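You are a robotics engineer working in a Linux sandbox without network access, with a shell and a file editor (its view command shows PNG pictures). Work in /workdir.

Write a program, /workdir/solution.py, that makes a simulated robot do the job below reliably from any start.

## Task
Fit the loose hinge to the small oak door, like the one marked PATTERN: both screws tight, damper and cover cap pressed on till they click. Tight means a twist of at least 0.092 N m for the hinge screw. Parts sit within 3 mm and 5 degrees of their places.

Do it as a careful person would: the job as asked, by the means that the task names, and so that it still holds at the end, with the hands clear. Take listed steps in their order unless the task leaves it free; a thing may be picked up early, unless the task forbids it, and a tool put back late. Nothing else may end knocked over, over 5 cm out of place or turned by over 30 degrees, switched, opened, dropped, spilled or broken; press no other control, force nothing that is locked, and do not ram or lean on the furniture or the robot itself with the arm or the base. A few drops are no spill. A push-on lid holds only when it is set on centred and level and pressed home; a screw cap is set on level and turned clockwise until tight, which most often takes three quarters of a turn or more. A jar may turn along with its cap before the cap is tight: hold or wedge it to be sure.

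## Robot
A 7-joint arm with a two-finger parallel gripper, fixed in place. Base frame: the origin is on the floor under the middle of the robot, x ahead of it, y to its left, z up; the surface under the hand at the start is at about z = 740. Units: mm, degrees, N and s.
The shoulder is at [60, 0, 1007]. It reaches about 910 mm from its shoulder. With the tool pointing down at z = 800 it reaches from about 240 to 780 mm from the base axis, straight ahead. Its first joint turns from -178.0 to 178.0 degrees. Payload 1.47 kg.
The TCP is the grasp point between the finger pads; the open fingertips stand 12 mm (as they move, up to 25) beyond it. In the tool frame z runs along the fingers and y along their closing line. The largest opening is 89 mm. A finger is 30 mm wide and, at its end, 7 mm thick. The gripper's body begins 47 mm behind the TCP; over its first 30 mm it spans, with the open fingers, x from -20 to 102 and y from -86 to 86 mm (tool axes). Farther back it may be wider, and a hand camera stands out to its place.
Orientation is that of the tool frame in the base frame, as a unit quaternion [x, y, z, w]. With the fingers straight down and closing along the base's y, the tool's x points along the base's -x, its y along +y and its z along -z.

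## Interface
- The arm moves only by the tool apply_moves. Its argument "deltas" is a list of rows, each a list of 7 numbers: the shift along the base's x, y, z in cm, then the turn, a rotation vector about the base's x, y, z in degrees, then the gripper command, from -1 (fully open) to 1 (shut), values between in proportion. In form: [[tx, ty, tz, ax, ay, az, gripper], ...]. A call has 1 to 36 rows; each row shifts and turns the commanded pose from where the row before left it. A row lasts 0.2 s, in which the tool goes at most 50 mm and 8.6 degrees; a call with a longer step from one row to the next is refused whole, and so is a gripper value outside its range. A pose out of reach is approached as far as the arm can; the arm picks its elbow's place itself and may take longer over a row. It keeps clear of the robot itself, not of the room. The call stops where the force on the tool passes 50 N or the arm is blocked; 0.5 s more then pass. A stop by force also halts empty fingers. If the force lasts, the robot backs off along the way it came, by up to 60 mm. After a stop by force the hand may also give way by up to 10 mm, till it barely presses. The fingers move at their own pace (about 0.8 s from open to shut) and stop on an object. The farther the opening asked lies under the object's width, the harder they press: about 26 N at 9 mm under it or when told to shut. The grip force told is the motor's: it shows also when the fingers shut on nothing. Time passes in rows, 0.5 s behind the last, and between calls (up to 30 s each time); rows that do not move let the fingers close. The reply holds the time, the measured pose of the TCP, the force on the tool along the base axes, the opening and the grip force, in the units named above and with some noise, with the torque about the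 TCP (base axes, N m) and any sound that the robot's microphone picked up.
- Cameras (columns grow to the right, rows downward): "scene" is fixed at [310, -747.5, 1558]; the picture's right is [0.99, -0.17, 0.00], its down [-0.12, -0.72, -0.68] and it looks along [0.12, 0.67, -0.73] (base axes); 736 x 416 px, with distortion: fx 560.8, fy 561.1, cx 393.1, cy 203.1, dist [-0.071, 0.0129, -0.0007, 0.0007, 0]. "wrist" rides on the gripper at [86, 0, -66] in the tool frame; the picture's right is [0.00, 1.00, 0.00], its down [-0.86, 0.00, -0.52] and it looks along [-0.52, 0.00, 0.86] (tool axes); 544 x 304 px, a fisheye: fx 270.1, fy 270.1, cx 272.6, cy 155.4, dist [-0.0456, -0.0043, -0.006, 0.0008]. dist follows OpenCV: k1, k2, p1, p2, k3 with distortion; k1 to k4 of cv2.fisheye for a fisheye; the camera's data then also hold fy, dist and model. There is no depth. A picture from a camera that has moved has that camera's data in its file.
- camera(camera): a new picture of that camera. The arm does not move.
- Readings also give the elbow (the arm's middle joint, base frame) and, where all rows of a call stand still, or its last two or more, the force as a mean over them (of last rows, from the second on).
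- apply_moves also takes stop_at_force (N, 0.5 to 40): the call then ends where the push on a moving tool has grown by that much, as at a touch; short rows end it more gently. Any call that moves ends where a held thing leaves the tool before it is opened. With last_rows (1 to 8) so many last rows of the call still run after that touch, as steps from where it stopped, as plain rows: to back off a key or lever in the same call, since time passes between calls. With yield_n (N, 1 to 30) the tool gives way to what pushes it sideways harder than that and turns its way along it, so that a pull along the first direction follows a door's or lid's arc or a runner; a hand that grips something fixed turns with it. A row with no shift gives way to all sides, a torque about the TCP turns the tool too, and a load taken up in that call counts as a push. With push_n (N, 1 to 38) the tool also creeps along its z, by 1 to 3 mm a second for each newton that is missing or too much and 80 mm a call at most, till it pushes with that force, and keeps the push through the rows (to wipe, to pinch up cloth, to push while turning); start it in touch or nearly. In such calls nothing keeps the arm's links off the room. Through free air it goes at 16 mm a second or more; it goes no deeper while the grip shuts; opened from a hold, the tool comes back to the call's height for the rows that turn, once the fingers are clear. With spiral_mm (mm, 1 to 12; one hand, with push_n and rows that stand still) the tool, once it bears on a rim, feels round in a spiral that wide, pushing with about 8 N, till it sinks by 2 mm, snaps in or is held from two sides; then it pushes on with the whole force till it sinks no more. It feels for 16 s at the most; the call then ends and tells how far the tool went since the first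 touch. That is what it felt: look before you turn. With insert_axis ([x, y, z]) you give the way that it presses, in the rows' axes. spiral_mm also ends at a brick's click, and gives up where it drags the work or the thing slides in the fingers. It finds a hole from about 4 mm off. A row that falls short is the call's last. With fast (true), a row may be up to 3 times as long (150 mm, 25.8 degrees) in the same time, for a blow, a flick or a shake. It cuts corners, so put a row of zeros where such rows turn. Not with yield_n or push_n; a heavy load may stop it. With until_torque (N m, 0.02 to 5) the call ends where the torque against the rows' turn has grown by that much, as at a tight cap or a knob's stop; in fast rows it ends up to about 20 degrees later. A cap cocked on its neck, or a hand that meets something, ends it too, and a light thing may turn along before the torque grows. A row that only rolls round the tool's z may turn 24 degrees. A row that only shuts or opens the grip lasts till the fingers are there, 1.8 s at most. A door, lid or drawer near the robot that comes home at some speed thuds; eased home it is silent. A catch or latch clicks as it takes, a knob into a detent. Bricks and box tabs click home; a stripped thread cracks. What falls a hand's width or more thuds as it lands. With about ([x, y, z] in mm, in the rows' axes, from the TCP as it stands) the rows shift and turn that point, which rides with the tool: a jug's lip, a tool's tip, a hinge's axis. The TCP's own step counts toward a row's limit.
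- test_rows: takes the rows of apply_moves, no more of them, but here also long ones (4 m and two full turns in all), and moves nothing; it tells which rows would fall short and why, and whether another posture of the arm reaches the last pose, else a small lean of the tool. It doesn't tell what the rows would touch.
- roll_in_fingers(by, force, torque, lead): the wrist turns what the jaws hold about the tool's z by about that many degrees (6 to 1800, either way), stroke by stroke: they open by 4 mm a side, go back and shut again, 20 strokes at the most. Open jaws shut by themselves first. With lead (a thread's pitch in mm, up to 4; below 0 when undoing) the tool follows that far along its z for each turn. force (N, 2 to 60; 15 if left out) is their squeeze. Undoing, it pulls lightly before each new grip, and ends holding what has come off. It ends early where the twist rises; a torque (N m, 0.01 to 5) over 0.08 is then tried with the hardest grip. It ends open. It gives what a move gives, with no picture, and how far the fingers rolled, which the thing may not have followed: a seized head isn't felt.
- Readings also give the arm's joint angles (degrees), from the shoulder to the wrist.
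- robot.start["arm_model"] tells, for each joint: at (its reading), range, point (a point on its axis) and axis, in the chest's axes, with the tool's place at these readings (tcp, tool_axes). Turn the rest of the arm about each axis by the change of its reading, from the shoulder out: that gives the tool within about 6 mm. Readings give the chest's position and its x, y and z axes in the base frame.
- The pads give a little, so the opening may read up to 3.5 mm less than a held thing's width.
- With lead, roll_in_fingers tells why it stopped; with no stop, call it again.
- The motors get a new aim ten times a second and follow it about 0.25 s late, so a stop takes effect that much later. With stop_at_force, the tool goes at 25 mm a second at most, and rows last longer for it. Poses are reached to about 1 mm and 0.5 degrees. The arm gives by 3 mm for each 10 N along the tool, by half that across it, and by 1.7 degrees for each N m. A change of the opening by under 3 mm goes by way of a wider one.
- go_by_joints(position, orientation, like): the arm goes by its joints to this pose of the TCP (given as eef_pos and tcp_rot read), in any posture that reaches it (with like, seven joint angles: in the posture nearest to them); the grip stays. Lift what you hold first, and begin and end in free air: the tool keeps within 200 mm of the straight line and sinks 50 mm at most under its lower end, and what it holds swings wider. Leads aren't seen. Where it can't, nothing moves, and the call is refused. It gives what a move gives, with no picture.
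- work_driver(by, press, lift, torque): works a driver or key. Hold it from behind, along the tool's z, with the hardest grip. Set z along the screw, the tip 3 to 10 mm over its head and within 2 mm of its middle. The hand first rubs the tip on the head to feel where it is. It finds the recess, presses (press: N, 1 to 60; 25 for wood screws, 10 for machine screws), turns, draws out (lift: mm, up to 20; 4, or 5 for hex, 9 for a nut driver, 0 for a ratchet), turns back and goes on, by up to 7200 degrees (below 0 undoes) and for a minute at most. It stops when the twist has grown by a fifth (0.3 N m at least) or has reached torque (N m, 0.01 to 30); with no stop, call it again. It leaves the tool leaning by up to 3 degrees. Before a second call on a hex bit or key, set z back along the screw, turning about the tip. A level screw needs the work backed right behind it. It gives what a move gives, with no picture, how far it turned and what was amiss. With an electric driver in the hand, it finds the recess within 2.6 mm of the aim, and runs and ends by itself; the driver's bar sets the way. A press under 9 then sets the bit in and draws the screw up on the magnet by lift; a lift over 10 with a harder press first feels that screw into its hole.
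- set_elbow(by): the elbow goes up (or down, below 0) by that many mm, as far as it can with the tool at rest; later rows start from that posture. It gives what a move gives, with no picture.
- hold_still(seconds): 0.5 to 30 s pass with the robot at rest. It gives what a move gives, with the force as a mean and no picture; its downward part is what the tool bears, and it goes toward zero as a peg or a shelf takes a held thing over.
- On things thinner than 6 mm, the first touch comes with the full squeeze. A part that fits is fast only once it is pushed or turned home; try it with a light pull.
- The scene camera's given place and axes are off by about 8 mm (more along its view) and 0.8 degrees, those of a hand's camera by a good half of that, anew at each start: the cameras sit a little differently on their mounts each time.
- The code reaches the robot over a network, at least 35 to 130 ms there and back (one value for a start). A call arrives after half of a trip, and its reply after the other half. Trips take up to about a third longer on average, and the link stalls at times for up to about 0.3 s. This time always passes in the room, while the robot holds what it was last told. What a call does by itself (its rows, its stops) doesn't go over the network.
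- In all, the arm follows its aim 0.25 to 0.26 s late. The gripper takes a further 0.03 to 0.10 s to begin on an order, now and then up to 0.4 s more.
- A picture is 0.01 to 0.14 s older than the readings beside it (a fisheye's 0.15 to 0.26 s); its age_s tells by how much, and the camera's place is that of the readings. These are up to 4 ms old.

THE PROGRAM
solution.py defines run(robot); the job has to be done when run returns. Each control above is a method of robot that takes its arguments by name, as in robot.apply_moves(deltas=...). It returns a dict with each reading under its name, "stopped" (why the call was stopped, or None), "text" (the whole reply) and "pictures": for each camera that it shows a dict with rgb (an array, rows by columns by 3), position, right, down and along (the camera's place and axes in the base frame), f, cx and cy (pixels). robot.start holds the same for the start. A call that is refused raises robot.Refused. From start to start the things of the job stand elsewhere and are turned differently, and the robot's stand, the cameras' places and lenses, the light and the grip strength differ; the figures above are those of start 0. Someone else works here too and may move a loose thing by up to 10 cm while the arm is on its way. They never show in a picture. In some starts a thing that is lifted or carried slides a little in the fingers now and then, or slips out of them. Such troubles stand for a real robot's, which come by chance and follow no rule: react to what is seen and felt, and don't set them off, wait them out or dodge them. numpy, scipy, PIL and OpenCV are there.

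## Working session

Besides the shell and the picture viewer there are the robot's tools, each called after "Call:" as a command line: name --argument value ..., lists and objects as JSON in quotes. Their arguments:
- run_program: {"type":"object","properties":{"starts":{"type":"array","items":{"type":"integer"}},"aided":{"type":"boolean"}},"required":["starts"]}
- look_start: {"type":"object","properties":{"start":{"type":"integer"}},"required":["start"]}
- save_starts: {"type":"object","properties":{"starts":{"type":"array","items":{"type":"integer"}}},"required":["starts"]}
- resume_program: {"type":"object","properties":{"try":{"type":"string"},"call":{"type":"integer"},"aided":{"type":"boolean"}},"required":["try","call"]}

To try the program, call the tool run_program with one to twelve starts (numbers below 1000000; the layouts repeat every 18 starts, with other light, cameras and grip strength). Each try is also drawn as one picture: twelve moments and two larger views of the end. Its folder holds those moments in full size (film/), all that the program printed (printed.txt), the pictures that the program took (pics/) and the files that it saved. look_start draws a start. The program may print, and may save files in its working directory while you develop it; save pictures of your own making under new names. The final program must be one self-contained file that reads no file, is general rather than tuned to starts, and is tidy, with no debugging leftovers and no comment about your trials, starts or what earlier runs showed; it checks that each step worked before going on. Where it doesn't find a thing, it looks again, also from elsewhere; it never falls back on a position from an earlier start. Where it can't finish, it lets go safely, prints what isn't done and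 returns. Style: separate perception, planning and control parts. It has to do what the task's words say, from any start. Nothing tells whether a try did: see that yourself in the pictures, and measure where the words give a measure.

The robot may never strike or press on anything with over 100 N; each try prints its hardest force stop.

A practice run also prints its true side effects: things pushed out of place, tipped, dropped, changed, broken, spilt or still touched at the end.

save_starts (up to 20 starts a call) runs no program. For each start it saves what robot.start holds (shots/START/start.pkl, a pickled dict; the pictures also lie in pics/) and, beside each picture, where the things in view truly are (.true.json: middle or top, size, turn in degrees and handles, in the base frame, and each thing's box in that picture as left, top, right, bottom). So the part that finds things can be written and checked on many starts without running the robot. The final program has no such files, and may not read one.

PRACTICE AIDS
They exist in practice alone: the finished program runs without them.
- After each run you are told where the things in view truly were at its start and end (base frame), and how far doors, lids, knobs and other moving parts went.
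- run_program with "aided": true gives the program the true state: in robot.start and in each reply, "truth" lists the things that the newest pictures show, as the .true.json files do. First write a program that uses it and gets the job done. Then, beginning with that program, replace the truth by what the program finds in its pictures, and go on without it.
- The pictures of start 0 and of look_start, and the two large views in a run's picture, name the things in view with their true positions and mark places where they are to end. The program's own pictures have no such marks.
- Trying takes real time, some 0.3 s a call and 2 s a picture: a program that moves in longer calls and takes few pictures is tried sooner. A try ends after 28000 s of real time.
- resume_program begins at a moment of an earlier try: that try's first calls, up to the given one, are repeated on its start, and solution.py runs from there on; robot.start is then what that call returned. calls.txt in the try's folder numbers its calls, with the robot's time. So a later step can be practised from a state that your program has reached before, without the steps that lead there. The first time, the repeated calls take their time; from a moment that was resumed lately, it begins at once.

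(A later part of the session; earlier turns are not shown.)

```bash
cd /workdir && cat src/00_head.py src/10_shapes.py src/20_view.py src/21_parts.py
```

```text
"""Fit a cup hinge to a door: seat it, drive both screws tight, clip on the damper and the cover cap.

The file has five parts: geometry, shapes of the things, perception, planning, and control with the job itself.
Lengths are in mm, angles in degrees, poses are 4 x 4 matrices in the base frame unless named otherwise.
"""
import itertools
from contextlib import suppress
from copy import copy
from dataclasses import dataclass, replace
from functools import cache, cached_property, partial
from typing import Callable

import cv2
import numpy as np
from scipy.spatial.transform import Rotation

# ======================================================================================================================
# Geometry
# ======================================================================================================================

X, Y, Z = np.eye(3)


def rot(vector):
    return Rotation.from_rotvec(np.asarray(vector, float), degrees=True).as_matrix()


def rotvec(matrix):
    return Rotation.from_matrix(matrix).as_rotvec(degrees=True)


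def pose(position=(0, 0, 0), rotation=np.eye(3)):
    result = np.eye(4)
    result[:3, :3], result[:3, 3] = rotation, position
    return result


def shift(x=0.0, y=0.0, z=0.0):
    return pose((x, y, z))


def turn(x=0.0, y=0.0, z=0.0):
    return pose(rotation=rot((x, y, z)))


def inverse(frame):
    return pose(-frame[:3, :3].T @ frame[:3, 3], frame[:3, :3].T)


def apply(frame, points):
    return np.asarray(points, float) @ frame[:3, :3].T + frame[:3, 3]


def norm(vectors):
    return np.linalg.norm(vectors, axis=-1)


def unit(vectors):
    return vectors / (norm(vectors)[..., None] + 1e-12)


def wrap(angle):
    return (angle + 180) % 360 - 180


def bearing(vector):
    return np.degrees(np.arctan2(vector[..., 1], vector[..., 0]))


def angle_between(a, b):
    return np.degrees(np.arccos(np.clip(unit(a) @ unit(b), -1, 1)))


def distance(frame, other):
    return norm(frame[:3, 3] - other[:3, 3])


def hand_down(heading, pitch=0.0):
    """Tool orientation with the fingers down and the camera's side towards heading; pitch swings the tips that way."""
    return rot(heading * Z) @ np.diag([1.0, -1, -1]) @ rot(pitch * Y)


def heading_of(tool):
    """The heading of a tool pose (or of many) that points roughly down."""
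    return np.degrees(np.arctan2(tool[..., 0, 1] + tool[..., 1, 0], tool[..., 0, 0] - tool[..., 1, 1]))


def lattice(*axes):
    return np.stack(np.meshgrid(*axes, indexing="ij"), -1).astype(float)


def score_of(entry):
    return entry[0]


class Trouble(Exception):
    """A step did not work."""


class Slip(Trouble):
    """What the fingers held has left them."""


# ======================================================================================================================
# Shapes of the things
# ======================================================================================================================

@dataclass(frozen=True, eq=False)
class Shape:
    """Boxes (x0, x1, y0, y1, z0, z1), level rings (x, y, z, radius) and rods (end, end, radius) in a thing's frame.

    The bulk is made of further rods, which take up room but give no reliable edges; the hull, if there is one, lists
    the corners of a convex part that shows by its silhouette alone.
    """
    name: str
    boxes: tuple = ()
    rings: tuple = ()
    rods: tuple = ()
    bulk: tuple = ()
    hull: np.ndarray = None
    spacing: float = 2.0

    @cache
    def cloud(self, spacing=1.2):
        """Points that fill the shape."""
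        points = [box_points(box, spacing) for box in self.boxes]
        for first, last, radius in self.rods + self.bulk:
            ring = circle(np.subtract(last, first), 1, spacing / radius)[0]
            points += [centre + size * ring for centre in line(first, last, spacing) for size in line(0, radius, spacing)]
        return np.concatenate(points)

    @cached_property
    def middle(self):
        points = self.cloud(20)
        return (points.min(0) + points.max(0)) / 2

    @cached_property
    def size(self):
        return np.ptp(self.cloud(20), axis=0).max()

    def hides(self, points, eye):
        """Which of the points lie behind the shape, seen from the eye."""
        boxes, sight = np.reshape(self.boxes, (-1, 1, 3, 2)), unit(eye - points)
        crossings = (boxes - points[..., None]) / (sight[..., None] + 1e-9)
        hidden = (crossings.max(3).min(2) > np.maximum(crossings.min(3).max(2), 0.3)).any(0)
        for first, last, radius in self.rods + self.bulk:
            length, axis = norm(np.subtract(last, first)), unit(np.subtract(last, first))
            height, climb = (points - first) @ axis, sight @ axis + 1e-9
            offset, drift = points - first - height[:, None] * axis, sight - climb[:, None] * axis
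            near, far = np.sort([-height / climb, (length - height) / climb], 0)
            closest = np.clip(-(offset * drift).sum(1) / (norm(drift) ** 2 + 1e-9), np.maximum(near, 0.3), far)
            hidden |= (far > 0.3) & (norm(offset + closest[:, None] * drift) < radius - 0.2)
        return hidden

    @cached_property
    def creases(self):
        """Points and directions of the rings and of those box edges that don't lie flat in another box's face."""
        boxes, parts = np.reshape(self.boxes, (-1, 3, 2)), []
        for box in boxes:
            for first, last in itertools.combinations(np.array(list(itertools.product(*box)), float), 2):
                if np.count_nonzero(first - last) == 1:
                    points, directions = stroke(first, last, self.spacing)
                    round_about = points[:, None, None] + box_points((-0.01, 0.01) * 3, 1)[:, None]
                    filled = ((round_about > boxes[..., 0]) & (round_about < boxes[..., 1])).all(3).any(2).sum(1)
                    parts.append((points[filled % 4 > 0], directions[filled % 4 > 0]))
        for *centre, radius in self.rings:
            ring, directions = circle(Z, radius, 2)
            parts.append((ring + centre, directions))
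        return parts

    def outline(self, eye):
        """Points on the edges that show from the eye, and the edges' directions there."""
        parts = list(self.creases)
        for *ends, radius in self.rods:
            first, last = np.array(ends, float)
            side = radius * unit(np.cross(last - first, eye - first))
            for end, other, offset in ((first, last, side), (last, first, -side)):
                ring, directions = circle(end - other, radius, self.spacing)
                shown = ((eye - end) @ (end - other) > 0) | (ring @ (eye - end) > 0)
                parts += [(end + ring[shown], directions[shown]), stroke(end + offset, other + offset, self.spacing)]
        points, directions = map(np.concatenate, zip(*parts))
        shown = ~self.hides(points, eye)
        parts = [(points[shown], directions[shown])] + ([] if self.hull is None else silhouette(self.hull, eye))
        return map(np.concatenate, zip(*parts))


def line(first, last, spacing):
    return np.linspace(first, last, int(np.linalg.norm(np.subtract(last, first)) / spacing) + 2)


def stroke(first, last, spacing):
    """Points between two ends, and the direction at each."""
    points = line(first, last, spacing)
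    return (points[1:] + points[:-1]) / 2, unit(np.diff(points, axis=0))


def silhouette(corners, eye):
    """The strokes that bound a convex body, seen from the eye."""
    seen = (corners - eye) @ np.linalg.svd([corners.mean(0) - eye])[2].T
    rim = corners[cv2.convexHull(np.float32(seen[:, 1:] / seen[:, :1]), returnPoints=False)[:, 0]]
    return [stroke(first, last, 2) for first, last in zip(rim, np.roll(rim, 1, 0))]


def circle(axis, radius, spacing):
    """Points round the origin and the directions along the circle."""
    axis = unit(np.asarray(axis, float))
    angles = np.linspace(0, 360, max(12, int(2 * np.pi * radius / spacing)), endpoint=False)
    spokes = rot(angles[:, None] * axis) @ unit(np.cross(axis, Y))
    return radius * spokes, np.cross(axis, spokes)


def box_points(box, spacing):
    return lattice(*(line(low, high, spacing) for low, high in np.reshape(box, (3, 2)))).reshape(-1, 3)


def over(points, boxes, margin=0):
    """Which of the points lie over any of the boxes, widened by the margin."""
    x, y, _ = points.T
    return np.min([np.max([box[0] - x, x - box[1], box[2] - y, y - box[3]], 0) for box in boxes], 0) < margin


# The jig's frame has its origin on the table under the door's cup hole, y towards the PATTERN hinge, z up.
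TABLE_HEIGHT = 740
JIG = Shape("jig", spacing=6, rings=((0, 0, 30.5, 17.1), (6, 24, 30.5, 2.3), (6, -24, 30.5, 2.3)), boxes=(
    (-22.6, 124.8, -58.2, 238.2, 12, 30.4),   # door
    (-86, 141.3, -75.3, 255.3, 1.2, 12),      # base board
    (-85.3, -64.6, -75, 255, 12, 38.2),       # front rail
    (124.9, 140.7, -75, 255, 12, 28),         # back rail
    (10.3, 90.3, -75, -59, 12, 30.5),         # side blocks
    (10.3, 90.3, 238.8, 255, 12, 30.5),
    (38.5, 62.5, -75.3, -46, 31.5, 33.5),     # clamps
    (38.5, 62.5, 225.6, 255.3, 31.5, 33.5),
    (-84.8, 56.5, -155.3, -104.8, 1, 13.8),   # stand of the screwdriver
    (15.5, 56, -155, -105, 13.8, 60.4),
    (5, 145.8, 290, 350.6, 1.2, 6),           # rest for the hinge
    (35.2, 50.5, 290, 350.6, 6, 22.4)))
CUP_RADIUS, CUP_FLOOR, FLANGE_STEP = 17.5, 19, 3.6
TABLE = (-355, 465, -400, 425)
KEEP_OUT = ((68, 176, -600, -199, 0, 19), (69, 165, -600, -204, 0, 42), (69, 130, -600, -303, 0, 54),   # the lamp board
            (197, 415, -600, -242, 0, 330))                                                            # and its sign
GLINTING = ((36, 65, -77, -44), (36, 65, 223, 257), (-22, 20, 144, 216))   # the clamps and the pattern's flange
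# Where a part that slips out would be hard to get at: the cups, the hinges, the slot behind the front rail, the stand.
PITFALLS = ((-22, 20, -20, 20), (-22, 20, 160, 200), (-95, 25, -40, 40), (-95, 25, 140, 220), (-70, -20, -75, 255),
            (-90, 90, -190, -75), (0, 75, -170, -90))
WAYPOINTS = ((-120, -60, 0), (-120, 80, 0), (-120, 270, 0), (45, 0, 0), (45, 80, 0), (60, 260, 0), (120, -60, 0))
HINGE_PLACE, PATTERN_PLACE = shift(0, 0, 31.5), shift(0, 180, 31.5)
SCREW_PLACES = shift(6, 24, 35), shift(6, -24, 35)
DRIVER_PLACE, STAND_DEPTH = shift(35.5, -130, 6) @ turn(z=22.5), 54
SWAY = (-25, 96, -190, -70, 235, 235)   # covers the screwdriver where it sticks, leaning any way, in the mouth of its stand

# The hinge's frame has its origin in the middle of the cup, level with the flange's underside; the arm points to -x.
HINGE = Shape("hinge", rods=(((0, 0, 0), (0, 0, 0.7), 18.7),),
              bulk=(((0, 0, -11.5), (0, 0, 0), 17), ((-4, -2, 8.8), (-15, -2, 8.8), 4), ((-4, 2, 8.8), (-15, 2, 8.8), 4)),
              boxes=((-90, -15.1, -9, 9, 8.2, 21.1), (-3.2, 16.1, -32.1, -9.2, 0.6, 1.5), (-3.2, 16.1, 9.2, 32.1, 0.6, 1.5),
                     (10.8, 16.1, -9.2, 9.2, 0.6, 1.5)),
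              rings=((-31, 0, 21.1, 3.5), (-70, 0, 21.1, 3.5), (-50, 0, 21.4, 3.6), (6, 24, 1.5, 2.7), (6, -24, 1.5, 2.7)))
SCREW = Shape("screw", rods=(((0, 0, -15), (0, 0, -1.5), 2.6), ((0, 0, -1.5), (0, 0, 1.6), 4.6)), spacing=1)
DAMPER = Shape("damper", rods=(((14, 0, 15), (27, 0, 15), 2.8), ((27, 0, 15), (30, 0, 15), 4.3)), boxes=(
    (-13.9, 13.9, -11.9, 11.9, 9.6, 20.3), (-13.9, 13.9, -11.9, -9.6, 0, 9.6), (-13.9, 13.9, 9.6, 11.9, 0, 9.6)))
CAP = Shape("cover cap", boxes=(
    (-16.8, 16.8, -11.8, 11.8, 8.6, 12.3), (-16.8, 16.8, -11.8, -9.9, 0, 8.6), (-16.8, 16.8, 9.9, 11.8, 0, 8.6)))
HANDLE = np.array([rot(angle * Z) @ (radius, 0, z) for angle in np.arange(22.5, 360, 45)
                   for z, radius in ((102.6, 12.4), (115, 14.1), (163.6, 14.1), (170.6, 12.2), (174, 7.4))])
DRIVER = Shape("screwdriver", rods=(((0, 0, 0), (0, 0, 80), 2.8), ((0, 0, 82), (0, 0, 102.6), 10.3)),
               bulk=(((0, 0, 103), (0, 0, 174), 14),), hull=HANDLE)
DAMPER_PLACE, CAP_PLACE = shift(-31, 0, 12.6), shift(-70, 0, 12.6)

# How each thing can rest on a level surface; upright first, upside down last.
SCREW_LYING, DRIVER_LYING, UPSIDE_DOWN = turn(y=80), turn(y=90), turn(x=180)
CLIP_RESTS = (turn(), turn(y=-90), turn(x=90), turn(x=-90), UPSIDE_DOWN)
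RESTS = {HINGE: (turn(y=-14),), SCREW: (turn(), SCREW_LYING), DAMPER: CLIP_RESTS, CAP: CLIP_RESTS, DRIVER: (DRIVER_LYING,)}

CAMERA_TILT = 31.1
CAMERA_MOUNT = shift(86, 0, -66) @ turn(y=-CAMERA_TILT) @ turn(z=90)
FULL_GAP = 89


def fingertip(gap):
    """How far the fingertips stand beyond the TCP."""
    return np.interp(gap, [24, 40, 60, FULL_GAP], [25, 24, 20.7, 12])


def finger_boxes(gap):
    tip, inner = fingertip(gap), gap / 2
    return [(-15, 15, *sorted((side * inner, side * (inner + thickness))), tip - far, tip - near)
            for side in (1, -1) for thickness, near, far in ((7, 0, 11), (14, 11, 42), (21, 42, 58), (42, 58, 80))]


@cache
def hand_points(gap):
    """Points of the fingers, their links, the gripper's body with its camera, and the wrist."""
    links = 58 + gap / 3
    body = ((-9, 9, -links, links, -77, -40), (-32, 32, -56, 56, -100, -46), (-40, 40, -56, 56, -185, -100),
            (-61, -30, -20, 20, -125, -84), (37, 114, -16, 16, -135, -66), (-41, 41, -41, 41, -300, -185))
    return np.concatenate([box_points(box, 4 + (box[3] - box[2]) / 3) for box in finger_boxes(gap)]
                          + [box_points(box, 21) for box in body])


# ======================================================================================================================
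# Perception
# ======================================================================================================================

def blur(image, sigma):
    return cv2.GaussianBlur(image, (0, 0), sigma)


def pick(image, pixels):
    """The image's values at pixel positions; zero outside of it."""
    flat = pixels.reshape(-1, 2).astype(np.float32)
    rows = np.pad(flat, ((0, 1024 - len(flat) % 1024), (0, 0))).reshape(-1, 1024, 2)
    values = cv2.remap(image, rows, None, cv2.INTER_LINEAR).reshape(-1, *image.shape[2:])
    return values[:len(flat)].reshape(pixels.shape[:-1] + image.shape[2:])


def doubled(directions):
    """Unit directions in a picture with their angle doubled, which makes opposite ones alike."""
    return np.stack([directions[..., 0] ** 2 - directions[..., 1] ** 2, 2 * directions.prod(-1)], -1)


class Camera:
    """What is learnt about a camera on the way: its true mount, and the tint that it gives the grey table."""

    def __init__(self):
        self.mount, self.tint = CAMERA_MOUNT, np.zeros(3, np.float32)


class View:
    """A picture with its camera; for the hand's camera also the tool's pose and the finger gap."""

    def __init__(self, picture, camera, tcp=None, gap=None):
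        self.rgb, self.camera, self.gap, self.softened = picture["rgb"], camera, gap, {}
        self.focal, self.centre = np.array([picture["f"], picture["fy"]]), np.array([picture["cx"], picture["cy"]])
        self.distortion, self.fisheye = np.array(picture["dist"]), picture["model"] == "fisheye"
< truncated lines 334-436 >
...at lie near each other; slack is in mm."""
    frames = np.asarray(frames)
    middle, total, count = frames[len(frames) // 2], np.zeros(len(frames)), 20
    for view in views:
        points, _, across = traced(shape, middle, view)
        field = view.soft_edges(slack * view.scale(middle[:3, 3]))
        seen = inverse(view.frame) @ frames
        pixels = view.pixels(points @ seen[:, :3, :3].transpose(0, 2, 1) + seen[:, None, :3, 3])
        total += np.einsum("fpk,pk->f", pick(field, pixels), doubled(across))
        count += len(points)
    return total / count


def match_edges(shape, frame, view, reach):
    """For each edge point, the picture's edge within about reach pixels: points, normals, line offsets and weights."""
    points, pixels, across = traced(shape, frame, view)
    steps = np.arange(-2 * reach - 1, 2 * reach + 1.1, 0.5)
    profile = np.einsum("psk,pk->ps", pick(view.edges, pixels[:, None] + steps[:, None] * across[:, None]), doubled(across))
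    before, here, after = profile[:, :-4], profile[:, 2:-2], profile[:, 4:]
    peaks = np.minimum(here, 1.2) * (here >= np.maximum(profile[:, 1:-3], profile[:, 3:-1])) * (here > 0.15)
    best = np.arange(len(points)), np.argmax(peaks * np.exp(-0.5 * (steps[2:-2] / reach) ** 2), 1)
    between = np.clip((after - before) / np.maximum(4 * here - 2 * after - 2 * before, 1e-3), -0.5, 0.5)
    return points, across, (pixels * across).sum(1) + steps[2:-2][best[1]] + between[best], peaks[best]


def align(shape, frame, views, spread, reaches=(4, 3, 2, 1.5, 1, 1), anchor=None, mount_spread=np.zeros(6)):
    """Pull the shape's edges onto those in the pictures, and return its frame.

    The spreads say how far the frame (see nudge) and the camera's mount may be off; the camera takes the better mount.
    """
    anchor = pose(apply(frame, shape.middle)) if anchor is None else anchor
    spread = np.r_[spread, mount_spread]
    free, step = np.flatnonzero(spread), np.zeros(12)

    def seen_as(view, step):
        return nudge(nudge(frame, step, anchor), step[6:], view.frame)

    def errors(step):
        return np.concatenate([(view.project(apply(seen_as(view, step), points)) * across).sum(1) - offsets
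                               for view, (points, across, offsets, _) in zip(views, matches)])

    for reach in reaches:
        matches = [match_edges(shape, seen_as(view, step), view, reach) for view in views]
        trust, error = np.concatenate([match[3] for match in matches]), errors(step)
        slopes = np.stack([(errors(step + 0.01 * np.eye(12)[k]) - error) / 0.01 for k in free], 1)
        change = np.zeros(len(free))
        for _ in range(4):
            weighted = slopes.T * trust / (1 + ((error + slopes @ change) / (0.6 * reach)) ** 2) / 2
            change = -np.linalg.solve(weighted @ slopes + np.diag(spread[free] ** -2.0),
                                      weighted @ error + step[free] / spread[free] ** 2)
        step[free] += change
    views[0].camera.mount = views[0].camera.mount @ inverse(pose(step[6:9], rot(step[9:])))
    return nudge(frame, step, anchor)


def guess_jig(views):
    """The two likeliest frames of the jig, from the colours of its pine frame and its oak door seen from above."""
    cell, half, centre = 6.0, 56, np.array([30.0, 95, 0])
    ground = lattice(*[np.arange(-1200, 1200, cell)] * 2, [TABLE_HEIGHT + 22])[:, :, 0]
    tints, cover = 0, 0.3
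    for view in views:
        shown = view.sample(view.open, ground)
        tint = view.sample(blur(view.colours, 1), ground)[..., 1:] * (shown[..., None] * np.float32([1, 1.5]))
        tints += np.clip(tint - blur(tint, 12) * (shown / (blur(shown, 12) + 1e-3))[..., None], -0.25, 0.25)
        cover += shown[..., None]
    x, y = np.moveaxis(lattice(*[np.arange(-half, half + 1) * cell] * 2) + centre[:2], -1, 0)
    template = np.zeros((*x.shape, 2), np.float32)
    for box in JIG.boxes[::-1]:
        template[(x > box[0]) & (x < box[1]) & (y > box[2]) & (y < box[3])] = (0.35, 0.5) if box is JIG.boxes[0] else (0.55, 0.35)
    template = blur(template, 0.8) - blur(template, 5)
    found = []
    for heading in range(0, 360, 4):
        turned = cv2.warpAffine(template, cv2.getRotationMatrix2D((half, half), heading, 1), x.shape)
        _, score, _, (column, row) = cv2.minMaxLoc(cv2.matchTemplate(tints / cover, turned, cv2.TM_CCORR))
        place = shift(*ground[row + half, column + half, :2], TABLE_HEIGHT)
        found.append((score, place @ turn(z=heading) @ pose(-centre)))
    frames = [frame for _, frame in sorted(found, key=score_of, reverse=True)]
    return frames[0], next(frame for frame in frames if angle_between(frame[:3, 0], frames[0][:3, 0]) > 25)


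def find_jig(views):
    """The jig's frame, the correction of the camera's mount, and how well the edges match with both."""
    results = []
    for guess in guess_jig(views):
        frames = [nudge(guess, (x, y, 0, 0, 0, heading), guess @ pose(JIG.middle))
                  for x, y, heading in itertools.product(range(-15, 16, 5), range(-15, 16, 5), (-3, -1.5, 0, 1.5, 3))]
        results += zip(edge_scores(JIG, frames, views, slack=4), frames)
    return calibrate(max(results, key=score_of)[1], views, (8, 6, 4, 3, 2, 1.5, 1))


def calibrate(jig, views, reaches):
    """Fit the jig's frame and the camera's mount together; the camera takes the new mount."""
    jig = align(JIG, jig, views, (10, 10, 5, 0, 0, 3), reaches, mount_spread=(5, 5, 8, 1, 1, 1))
    return jig, edge_scores(JIG, [jig], views)[0]


def disc(radius, thickness=-1):
    size = int(np.ceil(radius))
    return cv2.circle(np.zeros((2 * size + 1,) * 2, np.uint8), (size, size), int(round(radius)), 1, thickness)


def brass_cue(colours, scale):
    """A small yellow spot with grey all round it: the adjusting screw on the hinge's arm."""
    yellow = blur(colours[..., 1], 0.8 * scale)
    return (yellow - cv2.dilate(yellow, disc(6.5 * scale, 1))) / 0.12


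def blue_cue(colours, scale):
    return blur(np.clip((-colours[..., 1] - colours[..., 2] - 0.2) / 0.25, 0, 1), 6 * scale)


def orange_cue(colours, scale):
    return blur(np.clip(np.minimum(colours[..., 2] - 0.38, colours[..., 1] - 0.15) / 0.12, 0, 1), 11 * scale)


def patches(image, length):
    """What is left of the image without all that runs on straight for the given length."""
    size, background = int(length / 2), 0
    for angle in np.radians(np.arange(0, 180, 15)):
        end = np.rint(size * np.array([np.cos(angle), np.sin(angle)])).astype(int)
        bar = cv2.line(np.zeros((2 * size + 1,) * 2, np.uint8), size - end, size + end, 1)
        background = np.maximum(background, cv2.morphologyEx(image, cv2.MORPH_OPEN, bar))
    return np.maximum(image - background, 0)


def greyness(colours):
    return np.clip((0.25 - norm(colours[..., 1:])) / 0.1, 0, 1)


def dark_cue(colours, scale):
    """A grey patch of the cap's size that is darker than the surface round it."""
    dark = patches(6 - blur(colours[..., 0], scale), 52 * scale)
    return 1.5 * blur(np.minimum(dark / 0.3, 1) * greyness(colours), 7 * scale)


def glint_cue(colours, scale):
    """A small patch of fine grey detail."""
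    detail = blur(norm(colours - blur(colours, 1.5 * scale)), 1.5 * scale)
    return blur(np.clip((patches(detail, 26 * scale) - 0.005) / 0.04, 0, 1.5) * greyness(colours), 2.5 * scale)


def spot(views, cue, heights, plausible):
    """Points that stand out by the cue in several views, best first, with their votes."""
    maps, points = [], []
    for view in views:
        scale = view.focal[0] * -view.frame[2, 2] / (view.eye[2] - heights[0] - 10)
        response = (cue(view.true_colours, scale) * view.open).astype(np.float32)
        rows, columns = np.nonzero((response == cv2.dilate(response, np.ones((9, 9)))) & (response > 0.1))
        best = np.argsort(-response[rows, columns])[:60]
        rays = view.rays(np.vstack([np.c_[columns[best], rows[best]], view.centre]))
        points.append(view.eye + rays[:, None] * ((heights - view.eye[2]) / rays[:, 2:])[..., None])
        maps.append(np.clip(response, 0, 1))
    points = np.concatenate(points).reshape(-1, 3)
    points = points[plausible(points)]
    weights = np.array([view.sample(view.open, points) * view.scale(points) ** 2 for view in views])
    weights /= weights.max(0) + 1e-9
    values = np.sqrt([view.sample(response, points) for view, response in zip(views, maps)])
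    votes = ((weights * values).sum(0) / np.maximum(weights.sum(0) + 0.2, 2)) ** 2
    found = []
    while len(found) < 8 and votes.max(initial=0) > 0.06:
        found.append((points[votes.argmax()], votes.max()))
        votes[norm((points - found[-1][0])[:, :2]) < 14] = 0
    return found


def table_tint(views, jig):
    """The tint that the bare table has in these pictures."""
    points = apply(jig, box_points((-250, 300, -100, 400, 0, 0), 20))
    points = points[Terrain(jig).above(points, 30) > -1]
    tints = np.concatenate([view.sample(view.colours, points)[view.sample(view.open, points) == 1] for view in views])
    return np.median(tints, 0) * np.float32([0, 1, 1])


def vividness(views, points):
    """How yellow or red the points look at the least."""
    return np.min([view.sample(view.true_colours[..., 1:].max(2) * view.open, points) for view in views], 0)


def best_views(views, point, terrain, count=5):
    """The nearest views that have the point in sight."""
    clear = [view for view in views if view.sample(view.open, point) > 0.5
             and terrain.above(line(point + 5 * Z, view.eye, 4)).min() > 0]
    return sorted(clear, key=lambda view: -view.scale(point))[:count]


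def best_of(shape, groups, views, slack, spread):
    """Align the best frames out of groups of similar ones; returns the best score and its frame."""
    scores = [edge_scores(shape, frames, views, slack) for frames in groups]
    results = []
    for index in np.argsort([-score.max() for score in scores])[:4]:
        frame = align(shape, groups[index][scores[index].argmax()], views, spread, np.linspace(1 + 2 * slack, 1, 5))
        results.append((edge_scores(shape, [frame], views)[0], frame))
    return max(results, key=score_of)


def fit_hinge(views, brass, _floor):
    """The hinge's score and frame, given the place of its brass screw."""
    leans = [turn(z=yaw) @ turn(y=pitch) @ turn(x=roll) @ shift(50, 0, -21.4)
             for yaw in (-4, 0, 4) for pitch in (10, 0, -8, -16, -26) for roll in range(-36, 37, 12)]
    groups = [pose(brass) @ turn(z=heading) @ np.array(leans) for heading in range(0, 360, 12)]
    return best_of(HINGE, groups, views, 1.2, (3, 3, 3, 10, 10, 5))


def driver_in_stand(stand, views):
    """The frame of the screwdriver that is down in its stand, or stuck on the way in."""
    seated = align(DRIVER, stand, views, (0.2, 0.2, 0, 1.5, 1.5, 10), (8, 6, 4, 3, 2, 1), stand @ shift(z=30))
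    depths = np.array([shift(z=-depth) for depth in range(2, STAND_DEPTH - 8, 3)])
    groups = [stand @ shift(z=STAND_DEPTH) @ turn(x, y) @ depths for x, y in itertools.product(range(-21, 22, 3), repeat=2)]
    score, stuck = best_of(DRIVER, groups, views, 2, (5, 5, 5, 3, 3, 10))
    return stuck if distance(stuck, stand) > 8 and score > edge_scores(DRIVER, [seated], views)[0] + 0.2 else seated


def fallen_driver(handle, views):
    """The frame of the screwdriver that lies or leans with its handle round a point."""
    leans = [turn(y=lean) @ shift(x, y, -z) for lean in range(50, 116, 4) for x in (-8, 0, 8) for y in (-3, 0, 3)
             for z in range(115, 166, 10)]
    groups = np.array([pose(handle) @ turn(z=heading) @ np.array(leans) for heading in range(0, 360, 4)])
    frame = max((best_of(DRIVER, third, views, 2, (8, 8, 8, 5, 5, 5)) for third in np.split(groups, 3)), key=score_of)[1]
    return pose(frame[:3, 3]) @ turn(z=bearing(frame[:3, 2])) @ turn(y=angle_between(frame[:3, 2], Z))


def fit_driver(stand, views, handle, _floor):
    """The screwdriver's score and frame, given a point in its handle."""
    *aside, height = apply(inverse(stand), handle)
    standing = height > 105 and norm(aside) < 18 + (height - 105) / 2
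    frame = driver_in_stand(stand, views) if standing else fallen_driver(handle, views)
    return edge_scores(DRIVER, [frame], views)[0], frame


def resting(shape, rest):
    """The frame of a shape that rests, turned by rest, on the plane z = 0 with its middle over the origin."""
    return shift(*-apply(rest, shape.middle)[:2], -apply(rest, shape.cloud())[:, 2].min()) @ rest


def level_shifts(radius, step):
    return np.array([pose(offset) for offset in box_points((-radius, radius) * 2 + (0, 0), step)[::2]])


def fit_clip(shape, radius, views, point, floor):
    """The score and frame of the damper or cap that rests on a level floor within radius of the point."""
    feet = level_shifts(radius, radius / 7) @ shift(*point[:2], floor)
    rests = [resting(shape, rest) for rest in RESTS[shape]]
    groups = [feet @ turn(z=heading) @ rest for rest in rests for heading in range(0, 360, 10)]
    return best_of(shape, groups, views, radius / 14, (3, 3, 0, 0, 0, 10))


SCREW_CORE = np.concatenate([circle(Z, radius, 2)[0] + height * Z for height, radius in (
    (-13.5, 1.8), (-11, 1.8), (-8.5, 1.8), (-6, 1.8), (-3.5, 1.8), (-1, 3.9), (0, 3.9), (1, 3.7), (1.5, 2))])


def screw_scorer(views, point):
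    """Scores frames near the point by their edges and by the shine of bare metal, which a shadow lacks."""
    shines = []
    for view in views:
        bright = cv2.morphologyEx(view.colours[..., 0], cv2.MORPH_TOPHAT, disc(5 * view.scale(point)))
        shines.append(np.clip((bright - 0.03) / 0.2, 0, 1) * greyness(view.true_colours) * view.open)

    def scores(frames, slack=0.3):
        cores = np.array([apply(frame, SCREW_CORE) for frame in frames])
        shine = np.mean([view.sample(image, cores).mean(1) for view, image in zip(views, shines)], 0)
        return edge_scores(SCREW, frames, views, slack) + shine

    return scores


def fit_screw(views, point, floor):
    """The score and frame of a screw that stands, lies or, less likely, stands on its head on a level floor near the point."""
    scores, feet = screw_scorer(views, point), level_shifts(8.5, 1.4) @ shift(*point[:2], floor)

    def best(frames):
        return max(zip(scores(frames), frames), key=score_of)

    def polished(frame):
        anchor = pose(apply(frame, SCREW.middle))
        return best(np.concatenate([level_shifts(1.2, 0.35) @ anchor @ turn(z=yaw) @ inverse(anchor) @ frame
                                    for yaw in (-6, -3, 0, 3, 6)]))

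    standing, inverted = (polished(best(feet @ resting(SCREW, rest))[1]) for rest in (turn(), UPSIDE_DOWN))
    lying = max((best(feet @ turn(z=heading) @ resting(SCREW, SCREW_LYING)) for heading in range(0, 360, 10)), key=score_of)
    return max(standing, polished(lying[1]), (inverted[0] - 0.15, inverted[1]), key=score_of)
```

```bash
cd /workdir && sed -n 30,140p src/20_view.py; cat src/22_scene.py src/23_hold.py
```

```text
    """A picture with its camera; for the hand's camera also the tool's pose and the finger gap."""

    def __init__(self, picture, camera, tcp=None, gap=None):
        self.rgb, self.camera, self.gap, self.softened = picture["rgb"], camera, gap, {}
        self.focal, self.centre = np.array([picture["f"], picture["fy"]]), np.array([picture["cx"], picture["cy"]])
        self.distortion, self.fisheye = np.array(picture["dist"]), picture["model"] == "fisheye"
        axes = rot(rotvec(np.array([picture["right"], picture["down"], picture["along"]]).T))
        self.tool = pose(picture["position"], axes) @ inverse(CAMERA_MOUNT)
        if tcp is not None:
            self.tool[:3, 3] = tcp

    @property
    def frame(self):
        return self.tool @ self.camera.mount

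    @property
    def eye(self):
        return self.frame[:3, 3]

    def pixels(self, points):
        """Where points given in the camera's own frame show."""
        k, sideways = self.distortion, points[..., :2]
        radius = np.hypot(points[..., :1], points[..., 1:2]) + 1e-9
        angle = np.minimum(np.arctan2(radius, points[..., 2:]), 1.3)
        if self.fisheye:
            ideal = sideways * (angle / radius * np.polyval([*k[::-1], 1], angle ** 2))
        else:
            flat, square = sideways * np.tan(angle) / radius, np.tan(angle) ** 2
            ideal = flat * (np.polyval([k[4], k[1], k[0], 1], square) + 2 * flat @ k[[3, 2], None]) + square * k[[3, 2]]
        return ideal * self.focal + self.centre

    def project(self, points):
        return self.pixels(apply(inverse(self.frame), points))

    def rays(self, pixels):
        """The directions in which the hand's camera sees these pixels."""
        flat = cv2.fisheye.undistortPoints(((pixels - self.centre) / self.focal)[None], np.eye(3), self.distortion)[0]
        return np.c_[flat, np.ones(len(flat))] @ self.frame[:3, :3].T

    def sample(self, image, points):
        return pick(image, self.project(points))

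    def scale(self, point):
        """Pixels per mm at a point."""
        return self.focal[0] / norm(point - self.eye)

    @cached_property
    def open(self):
        """1 where the room shows, 0 on the fingers and beyond the lens."""
        mask = np.full(self.rgb.shape[:2], not self.fisheye, np.uint8)
        if self.fisheye:
            cv2.circle(mask, np.rint(self.centre).astype(int), int(0.99 * self.focal[0]), 1, -1)
            for box in finger_boxes(self.gap):
                corners = self.pixels(apply(inverse(self.camera.mount), box_points(box, 15)))
                cv2.fillConvexPoly(mask, cv2.convexHull(np.rint(corners).astype(np.int32)), 0)
        return cv2.erode(mask, np.ones((3, 3)), borderValue=0).astype(np.float32)

    @cached_property
    def colours(self):
        """Logarithmic brightness, yellowness and redness."""
        red, green, blue = np.log(blur(self.rgb.astype(np.float32), 0.6) + 12).transpose(2, 0, 1)
        return np.dstack([(red + green + blue) / 3, green - blue, red - green])

    @property
    def true_colours(self):
        return self.colours - self.camera.tint

    @cached_property
    def edges(self):
        """The doubled direction across the edge at each pixel, scaled by how much it stands out from its neighbours."""
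        along_x, along_y = (cv2.Scharr(self.colours, -1, *order, scale=1 / 32) for order in ((1, 0), (0, 1)))
        strength = (along_x ** 2 + along_y ** 2).sum(2)
        field = np.dstack([(along_x ** 2 - along_y ** 2).sum(2), 2 * (along_x * along_y).sum(2)])
        return field * (self.open / np.sqrt((strength + 2e-4) * (blur(strength, 2.5) + 4e-4)))[..., None]

    def soft_edges(self, sigma):
        sigma = round(2 * sigma) / 2
        if sigma not in self.softened:
            self.softened[sigma] = blur(self.edges, sigma) * (1 + sigma ** 2) ** 0.5 if sigma else self.edges
        return self.softened[sigma]


def nudge(frame, step, anchor):
    """The frame shifted by step[:3] and turned by step[3:6], along the anchor's axes and about its origin."""
    return anchor @ pose(step[:3], rot(step[3:6])) @ inverse(anchor) @ frame


def traced(shape, frame, view):
    """The shape's edge points in sight, their pixels and the directions across the edges in the picture."""
    points, directions = shape.outline(apply(inverse(frame), view.eye))
    pixels = view.project(apply(frame, points))
    across = unit(view.project(apply(frame, points + 0.1 * directions)) - pixels) @ [[0, 1], [-1, 0]]
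    shown = pick(view.open, pixels) > 0.5
    return points[shown], pixels[shown], across[shown]


def without_edges(view, placed):
    """The view with the edges of the placed shapes blanked out, and the faint ones that are left counted twice."""
    weights = np.full(view.open.shape, 2, np.float32)
    for shape, frame in placed:
        for pixel in traced(replace(shape, spacing=0.5), frame, view)[1]:
            cv2.circle(weights, np.rint(16 * pixel).astype(int), 24, 0, -1, shift=4)
    result = copy(view)
    result.edges, result.softened = view.edges * weights[..., None], {}
    return result


def edge_scores(shape, frames, views, slack=0.0):
    """How well the shape's edges match the pictures, for frames that lie near each other; slack is in mm."""
    frames = np.asarray(frames)
    middle, total, count = frames[len(frames) // 2], np.zeros(len(frames)), 20
@dataclass(eq=False)
class Thing:
    """A loose thing: how it is recognised, where it is (None if not known), and whether it fell since it was last seen."""
    shape: Shape
    cue: Callable
    cue_heights: tuple
    fit: Callable
    sure: float
    frame: np.ndarray = None
    fell: bool = False

    @property
    def middle(self):
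        return apply(self.frame, self.shape.middle)

    @property
    def upright(self):
        return self.frame[2, 2] > 0.6

    @property
    def inverted(self):
        return self.frame[2, 2] < -0.6


class Scene:
    """What is known of the table: the jig and the loose things."""

    def __init__(self, jig):
        self.jig = jig
        self.hinge = Thing(HINGE, brass_cue, (5, 45), fit_hinge, 1.2)
        self.damper = Thing(DAMPER, blue_cue, (8, 20), partial(fit_clip, DAMPER, 14), 1.2)
        self.cap = Thing(CAP, dark_cue, (4, 14), partial(fit_clip, CAP, 21), 1.25)
        self.screws = [Thing(SCREW, glint_cue, (2, 14), fit_screw, 1.4) for _ in SCREW_PLACES]
        self.parts = [self.hinge, self.damper, self.cap, *self.screws]
        self.driver = Thing(DRIVER, orange_cue, (10, 200), partial(fit_driver, jig @ DRIVER_PLACE), 1.15, jig @ DRIVER_PLACE)
        self.misses = []                   # points at which the fingers shut on nothing
        self.clutter = np.zeros((0, 3))    # points of plugs and leads that lie about

    def placed(self, without=None):
        """The shapes and frames of the pattern and of each loose thing whose place is known."""
        pattern = self.jig @ PATTERN_PLACE
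        loose = [thing for thing in (*self.parts, self.driver) if thing is not without and thing.frame is not None]
        return [(HINGE, pattern), (DAMPER, pattern @ DAMPER_PLACE), (CAP, pattern @ CAP_PLACE),
                *((thing.shape, thing.frame) for thing in loose)]

    def clouds(self, without=None):
        return [apply(frame, shape.cloud()) for shape, frame in self.placed(without)]

    def terrain(self, without=None):
        sway = [apply(self.jig, box_points(SWAY, 1.4))] if self.driver.fell else []
        return Terrain(self.jig, [*self.clouds(without), self.clutter, *sway])

    def note_fall(self, thing, frame):
        thing.frame = shift(z=5 - self.terrain(thing).above(apply(frame, thing.shape.middle))) @ frame
        thing.fell = True

    def note_clutter(self, views, near):
        """Map what lies on the table round a point and has a vivid colour, apart from the known things."""
        points = box_points((-50, 50, -50, 50, 1, 13), 1.4) + (*near[:2], self.jig[2, 3])
        ground = points[:, 2] - Terrain(self.jig, self.clouds()).above(points, 3)
        elsewhere = np.abs(self.clutter - near)[:, :2].max(1) > 50
        self.clutter = np.vstack([self.clutter[elsewhere], points[(vividness(views, points) > 0.75) & (ground < self.jig[2, 3] + 1)]])

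    def sightings(self, thing, views, bare, known):
        """Points where these views may show the thing, best first, with their votes."""
        (low, high), glinting = thing.cue_heights, thing.cue is glint_cue

        def plausible(points):
            local, height = apply(inverse(self.jig), points), bare.above(points)
            missed = sum(norm((points - miss)[:, :2]) < 15 for miss in self.misses)
            apart = known.above(points, 4) >= np.minimum(bare.above(points, 4) - FLANGE_STEP, high if glinting else low)
            return (over(local, [TABLE], -8) & ~over(local, KEEP_OUT + GLINTING * glinting, 4)
                    & (low <= height) & (height <= high) & apart & (missed < 2))

        return spot(views, thing.cue, self.jig[2, 3] + np.arange(low, high + 40, 2.0), plausible)

    def discounted(self, screw, point, vote, views, known):
        """The vote for a glint and the views of it, less what known things or the pin of a plug account for there."""
        beside = [(shape, align(shape, frame, views, (1, 1, 0, 0, 0, 3), (2, 1.5, 1))) for shape, frame in self.placed(screw)
                  if norm(apply(frame, shape.cloud()) - point).min() < 14]
        if beside:
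            return min(vote, 0.25), [without_edges(view, beside) for view in views]
        ring = circle(Z, 11, 2)[0] + (*point[:2], self.jig[2, 3] + 10)
        on_plug = (vividness(views, ring) > 0.45) & (known.above(ring, 30) > 9)
        return (0 if on_plug.any() else vote), views

    def candidates(self, thing, views, count, near=None):
        """The evidence and the frame for each of the thing's best sightings, all over or near a point; the best first."""
        bare, known, results = Terrain(self.jig), Terrain(self.jig, self.clouds(thing)), []
        sightings = [(point, vote) for point, vote in self.sightings(thing, views, bare, known)
                     if near is None or norm((point - near)[:2]) < 25 + thing.shape.size / 3]
        for point, vote in sightings[:count]:
            if clear := best_views(views, point, known):
                if thing.cue is glint_cue:
                    vote, clear = self.discounted(thing, point, vote, clear, known)
                floors = {point[2] - bare.above(point) + step for step in (0, bare.above(point, 4) - known.above(point, 4))}
                score, frame = max((thing.fit(clear, point, floor) for floor in floors), key=score_of)
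                if np.mean(known.above(apply(frame, thing.shape.cloud())) < -2) < 0.25:
                    results.append((score + vote, frame))
        return sorted(results, key=score_of, reverse=True)


def shows(views, shape, frame):
    """Whether the pictures show the shape at that frame."""
    return edge_scores(shape, level_shifts(1, 0.5) @ frame, views, 0.3).max() > 0.2


def fit_hold(shape, hold, view, descent, floor):
    """The hold on a thing that may have slid between the pads.

    One picture does not tell how far off the thing is; that follows from its meeting the floor after a descent.
    """
    frame, pads = view.tool @ inverse(hold), view.tool @ shift(z=18)
    forwards = unit(np.cross(pads[:3, 1], Z))
    slides = np.array([pose(along * forwards + across * pads[:3, 1]) for along in line(-30, 30, 0.4) for across in (-0.5, 0, 0.5)])
    results = []
    for pitch in range(-60, 61):
        pivoted = nudge(frame, (0, 0, 0, 0, pitch, 0), pads)
        frames = slides @ shift(z=floor + descent - apply(pivoted, shape.cloud(8))[:, 2].min()) @ pivoted
        scores = edge_scores(shape, frames, [view], 0.3) - 0.03 * abs(pitch) ** 0.5
        results.append((scores.max(), frames[scores.argmax()]))
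    return inverse(max(results, key=score_of)[1]) @ view.tool
```

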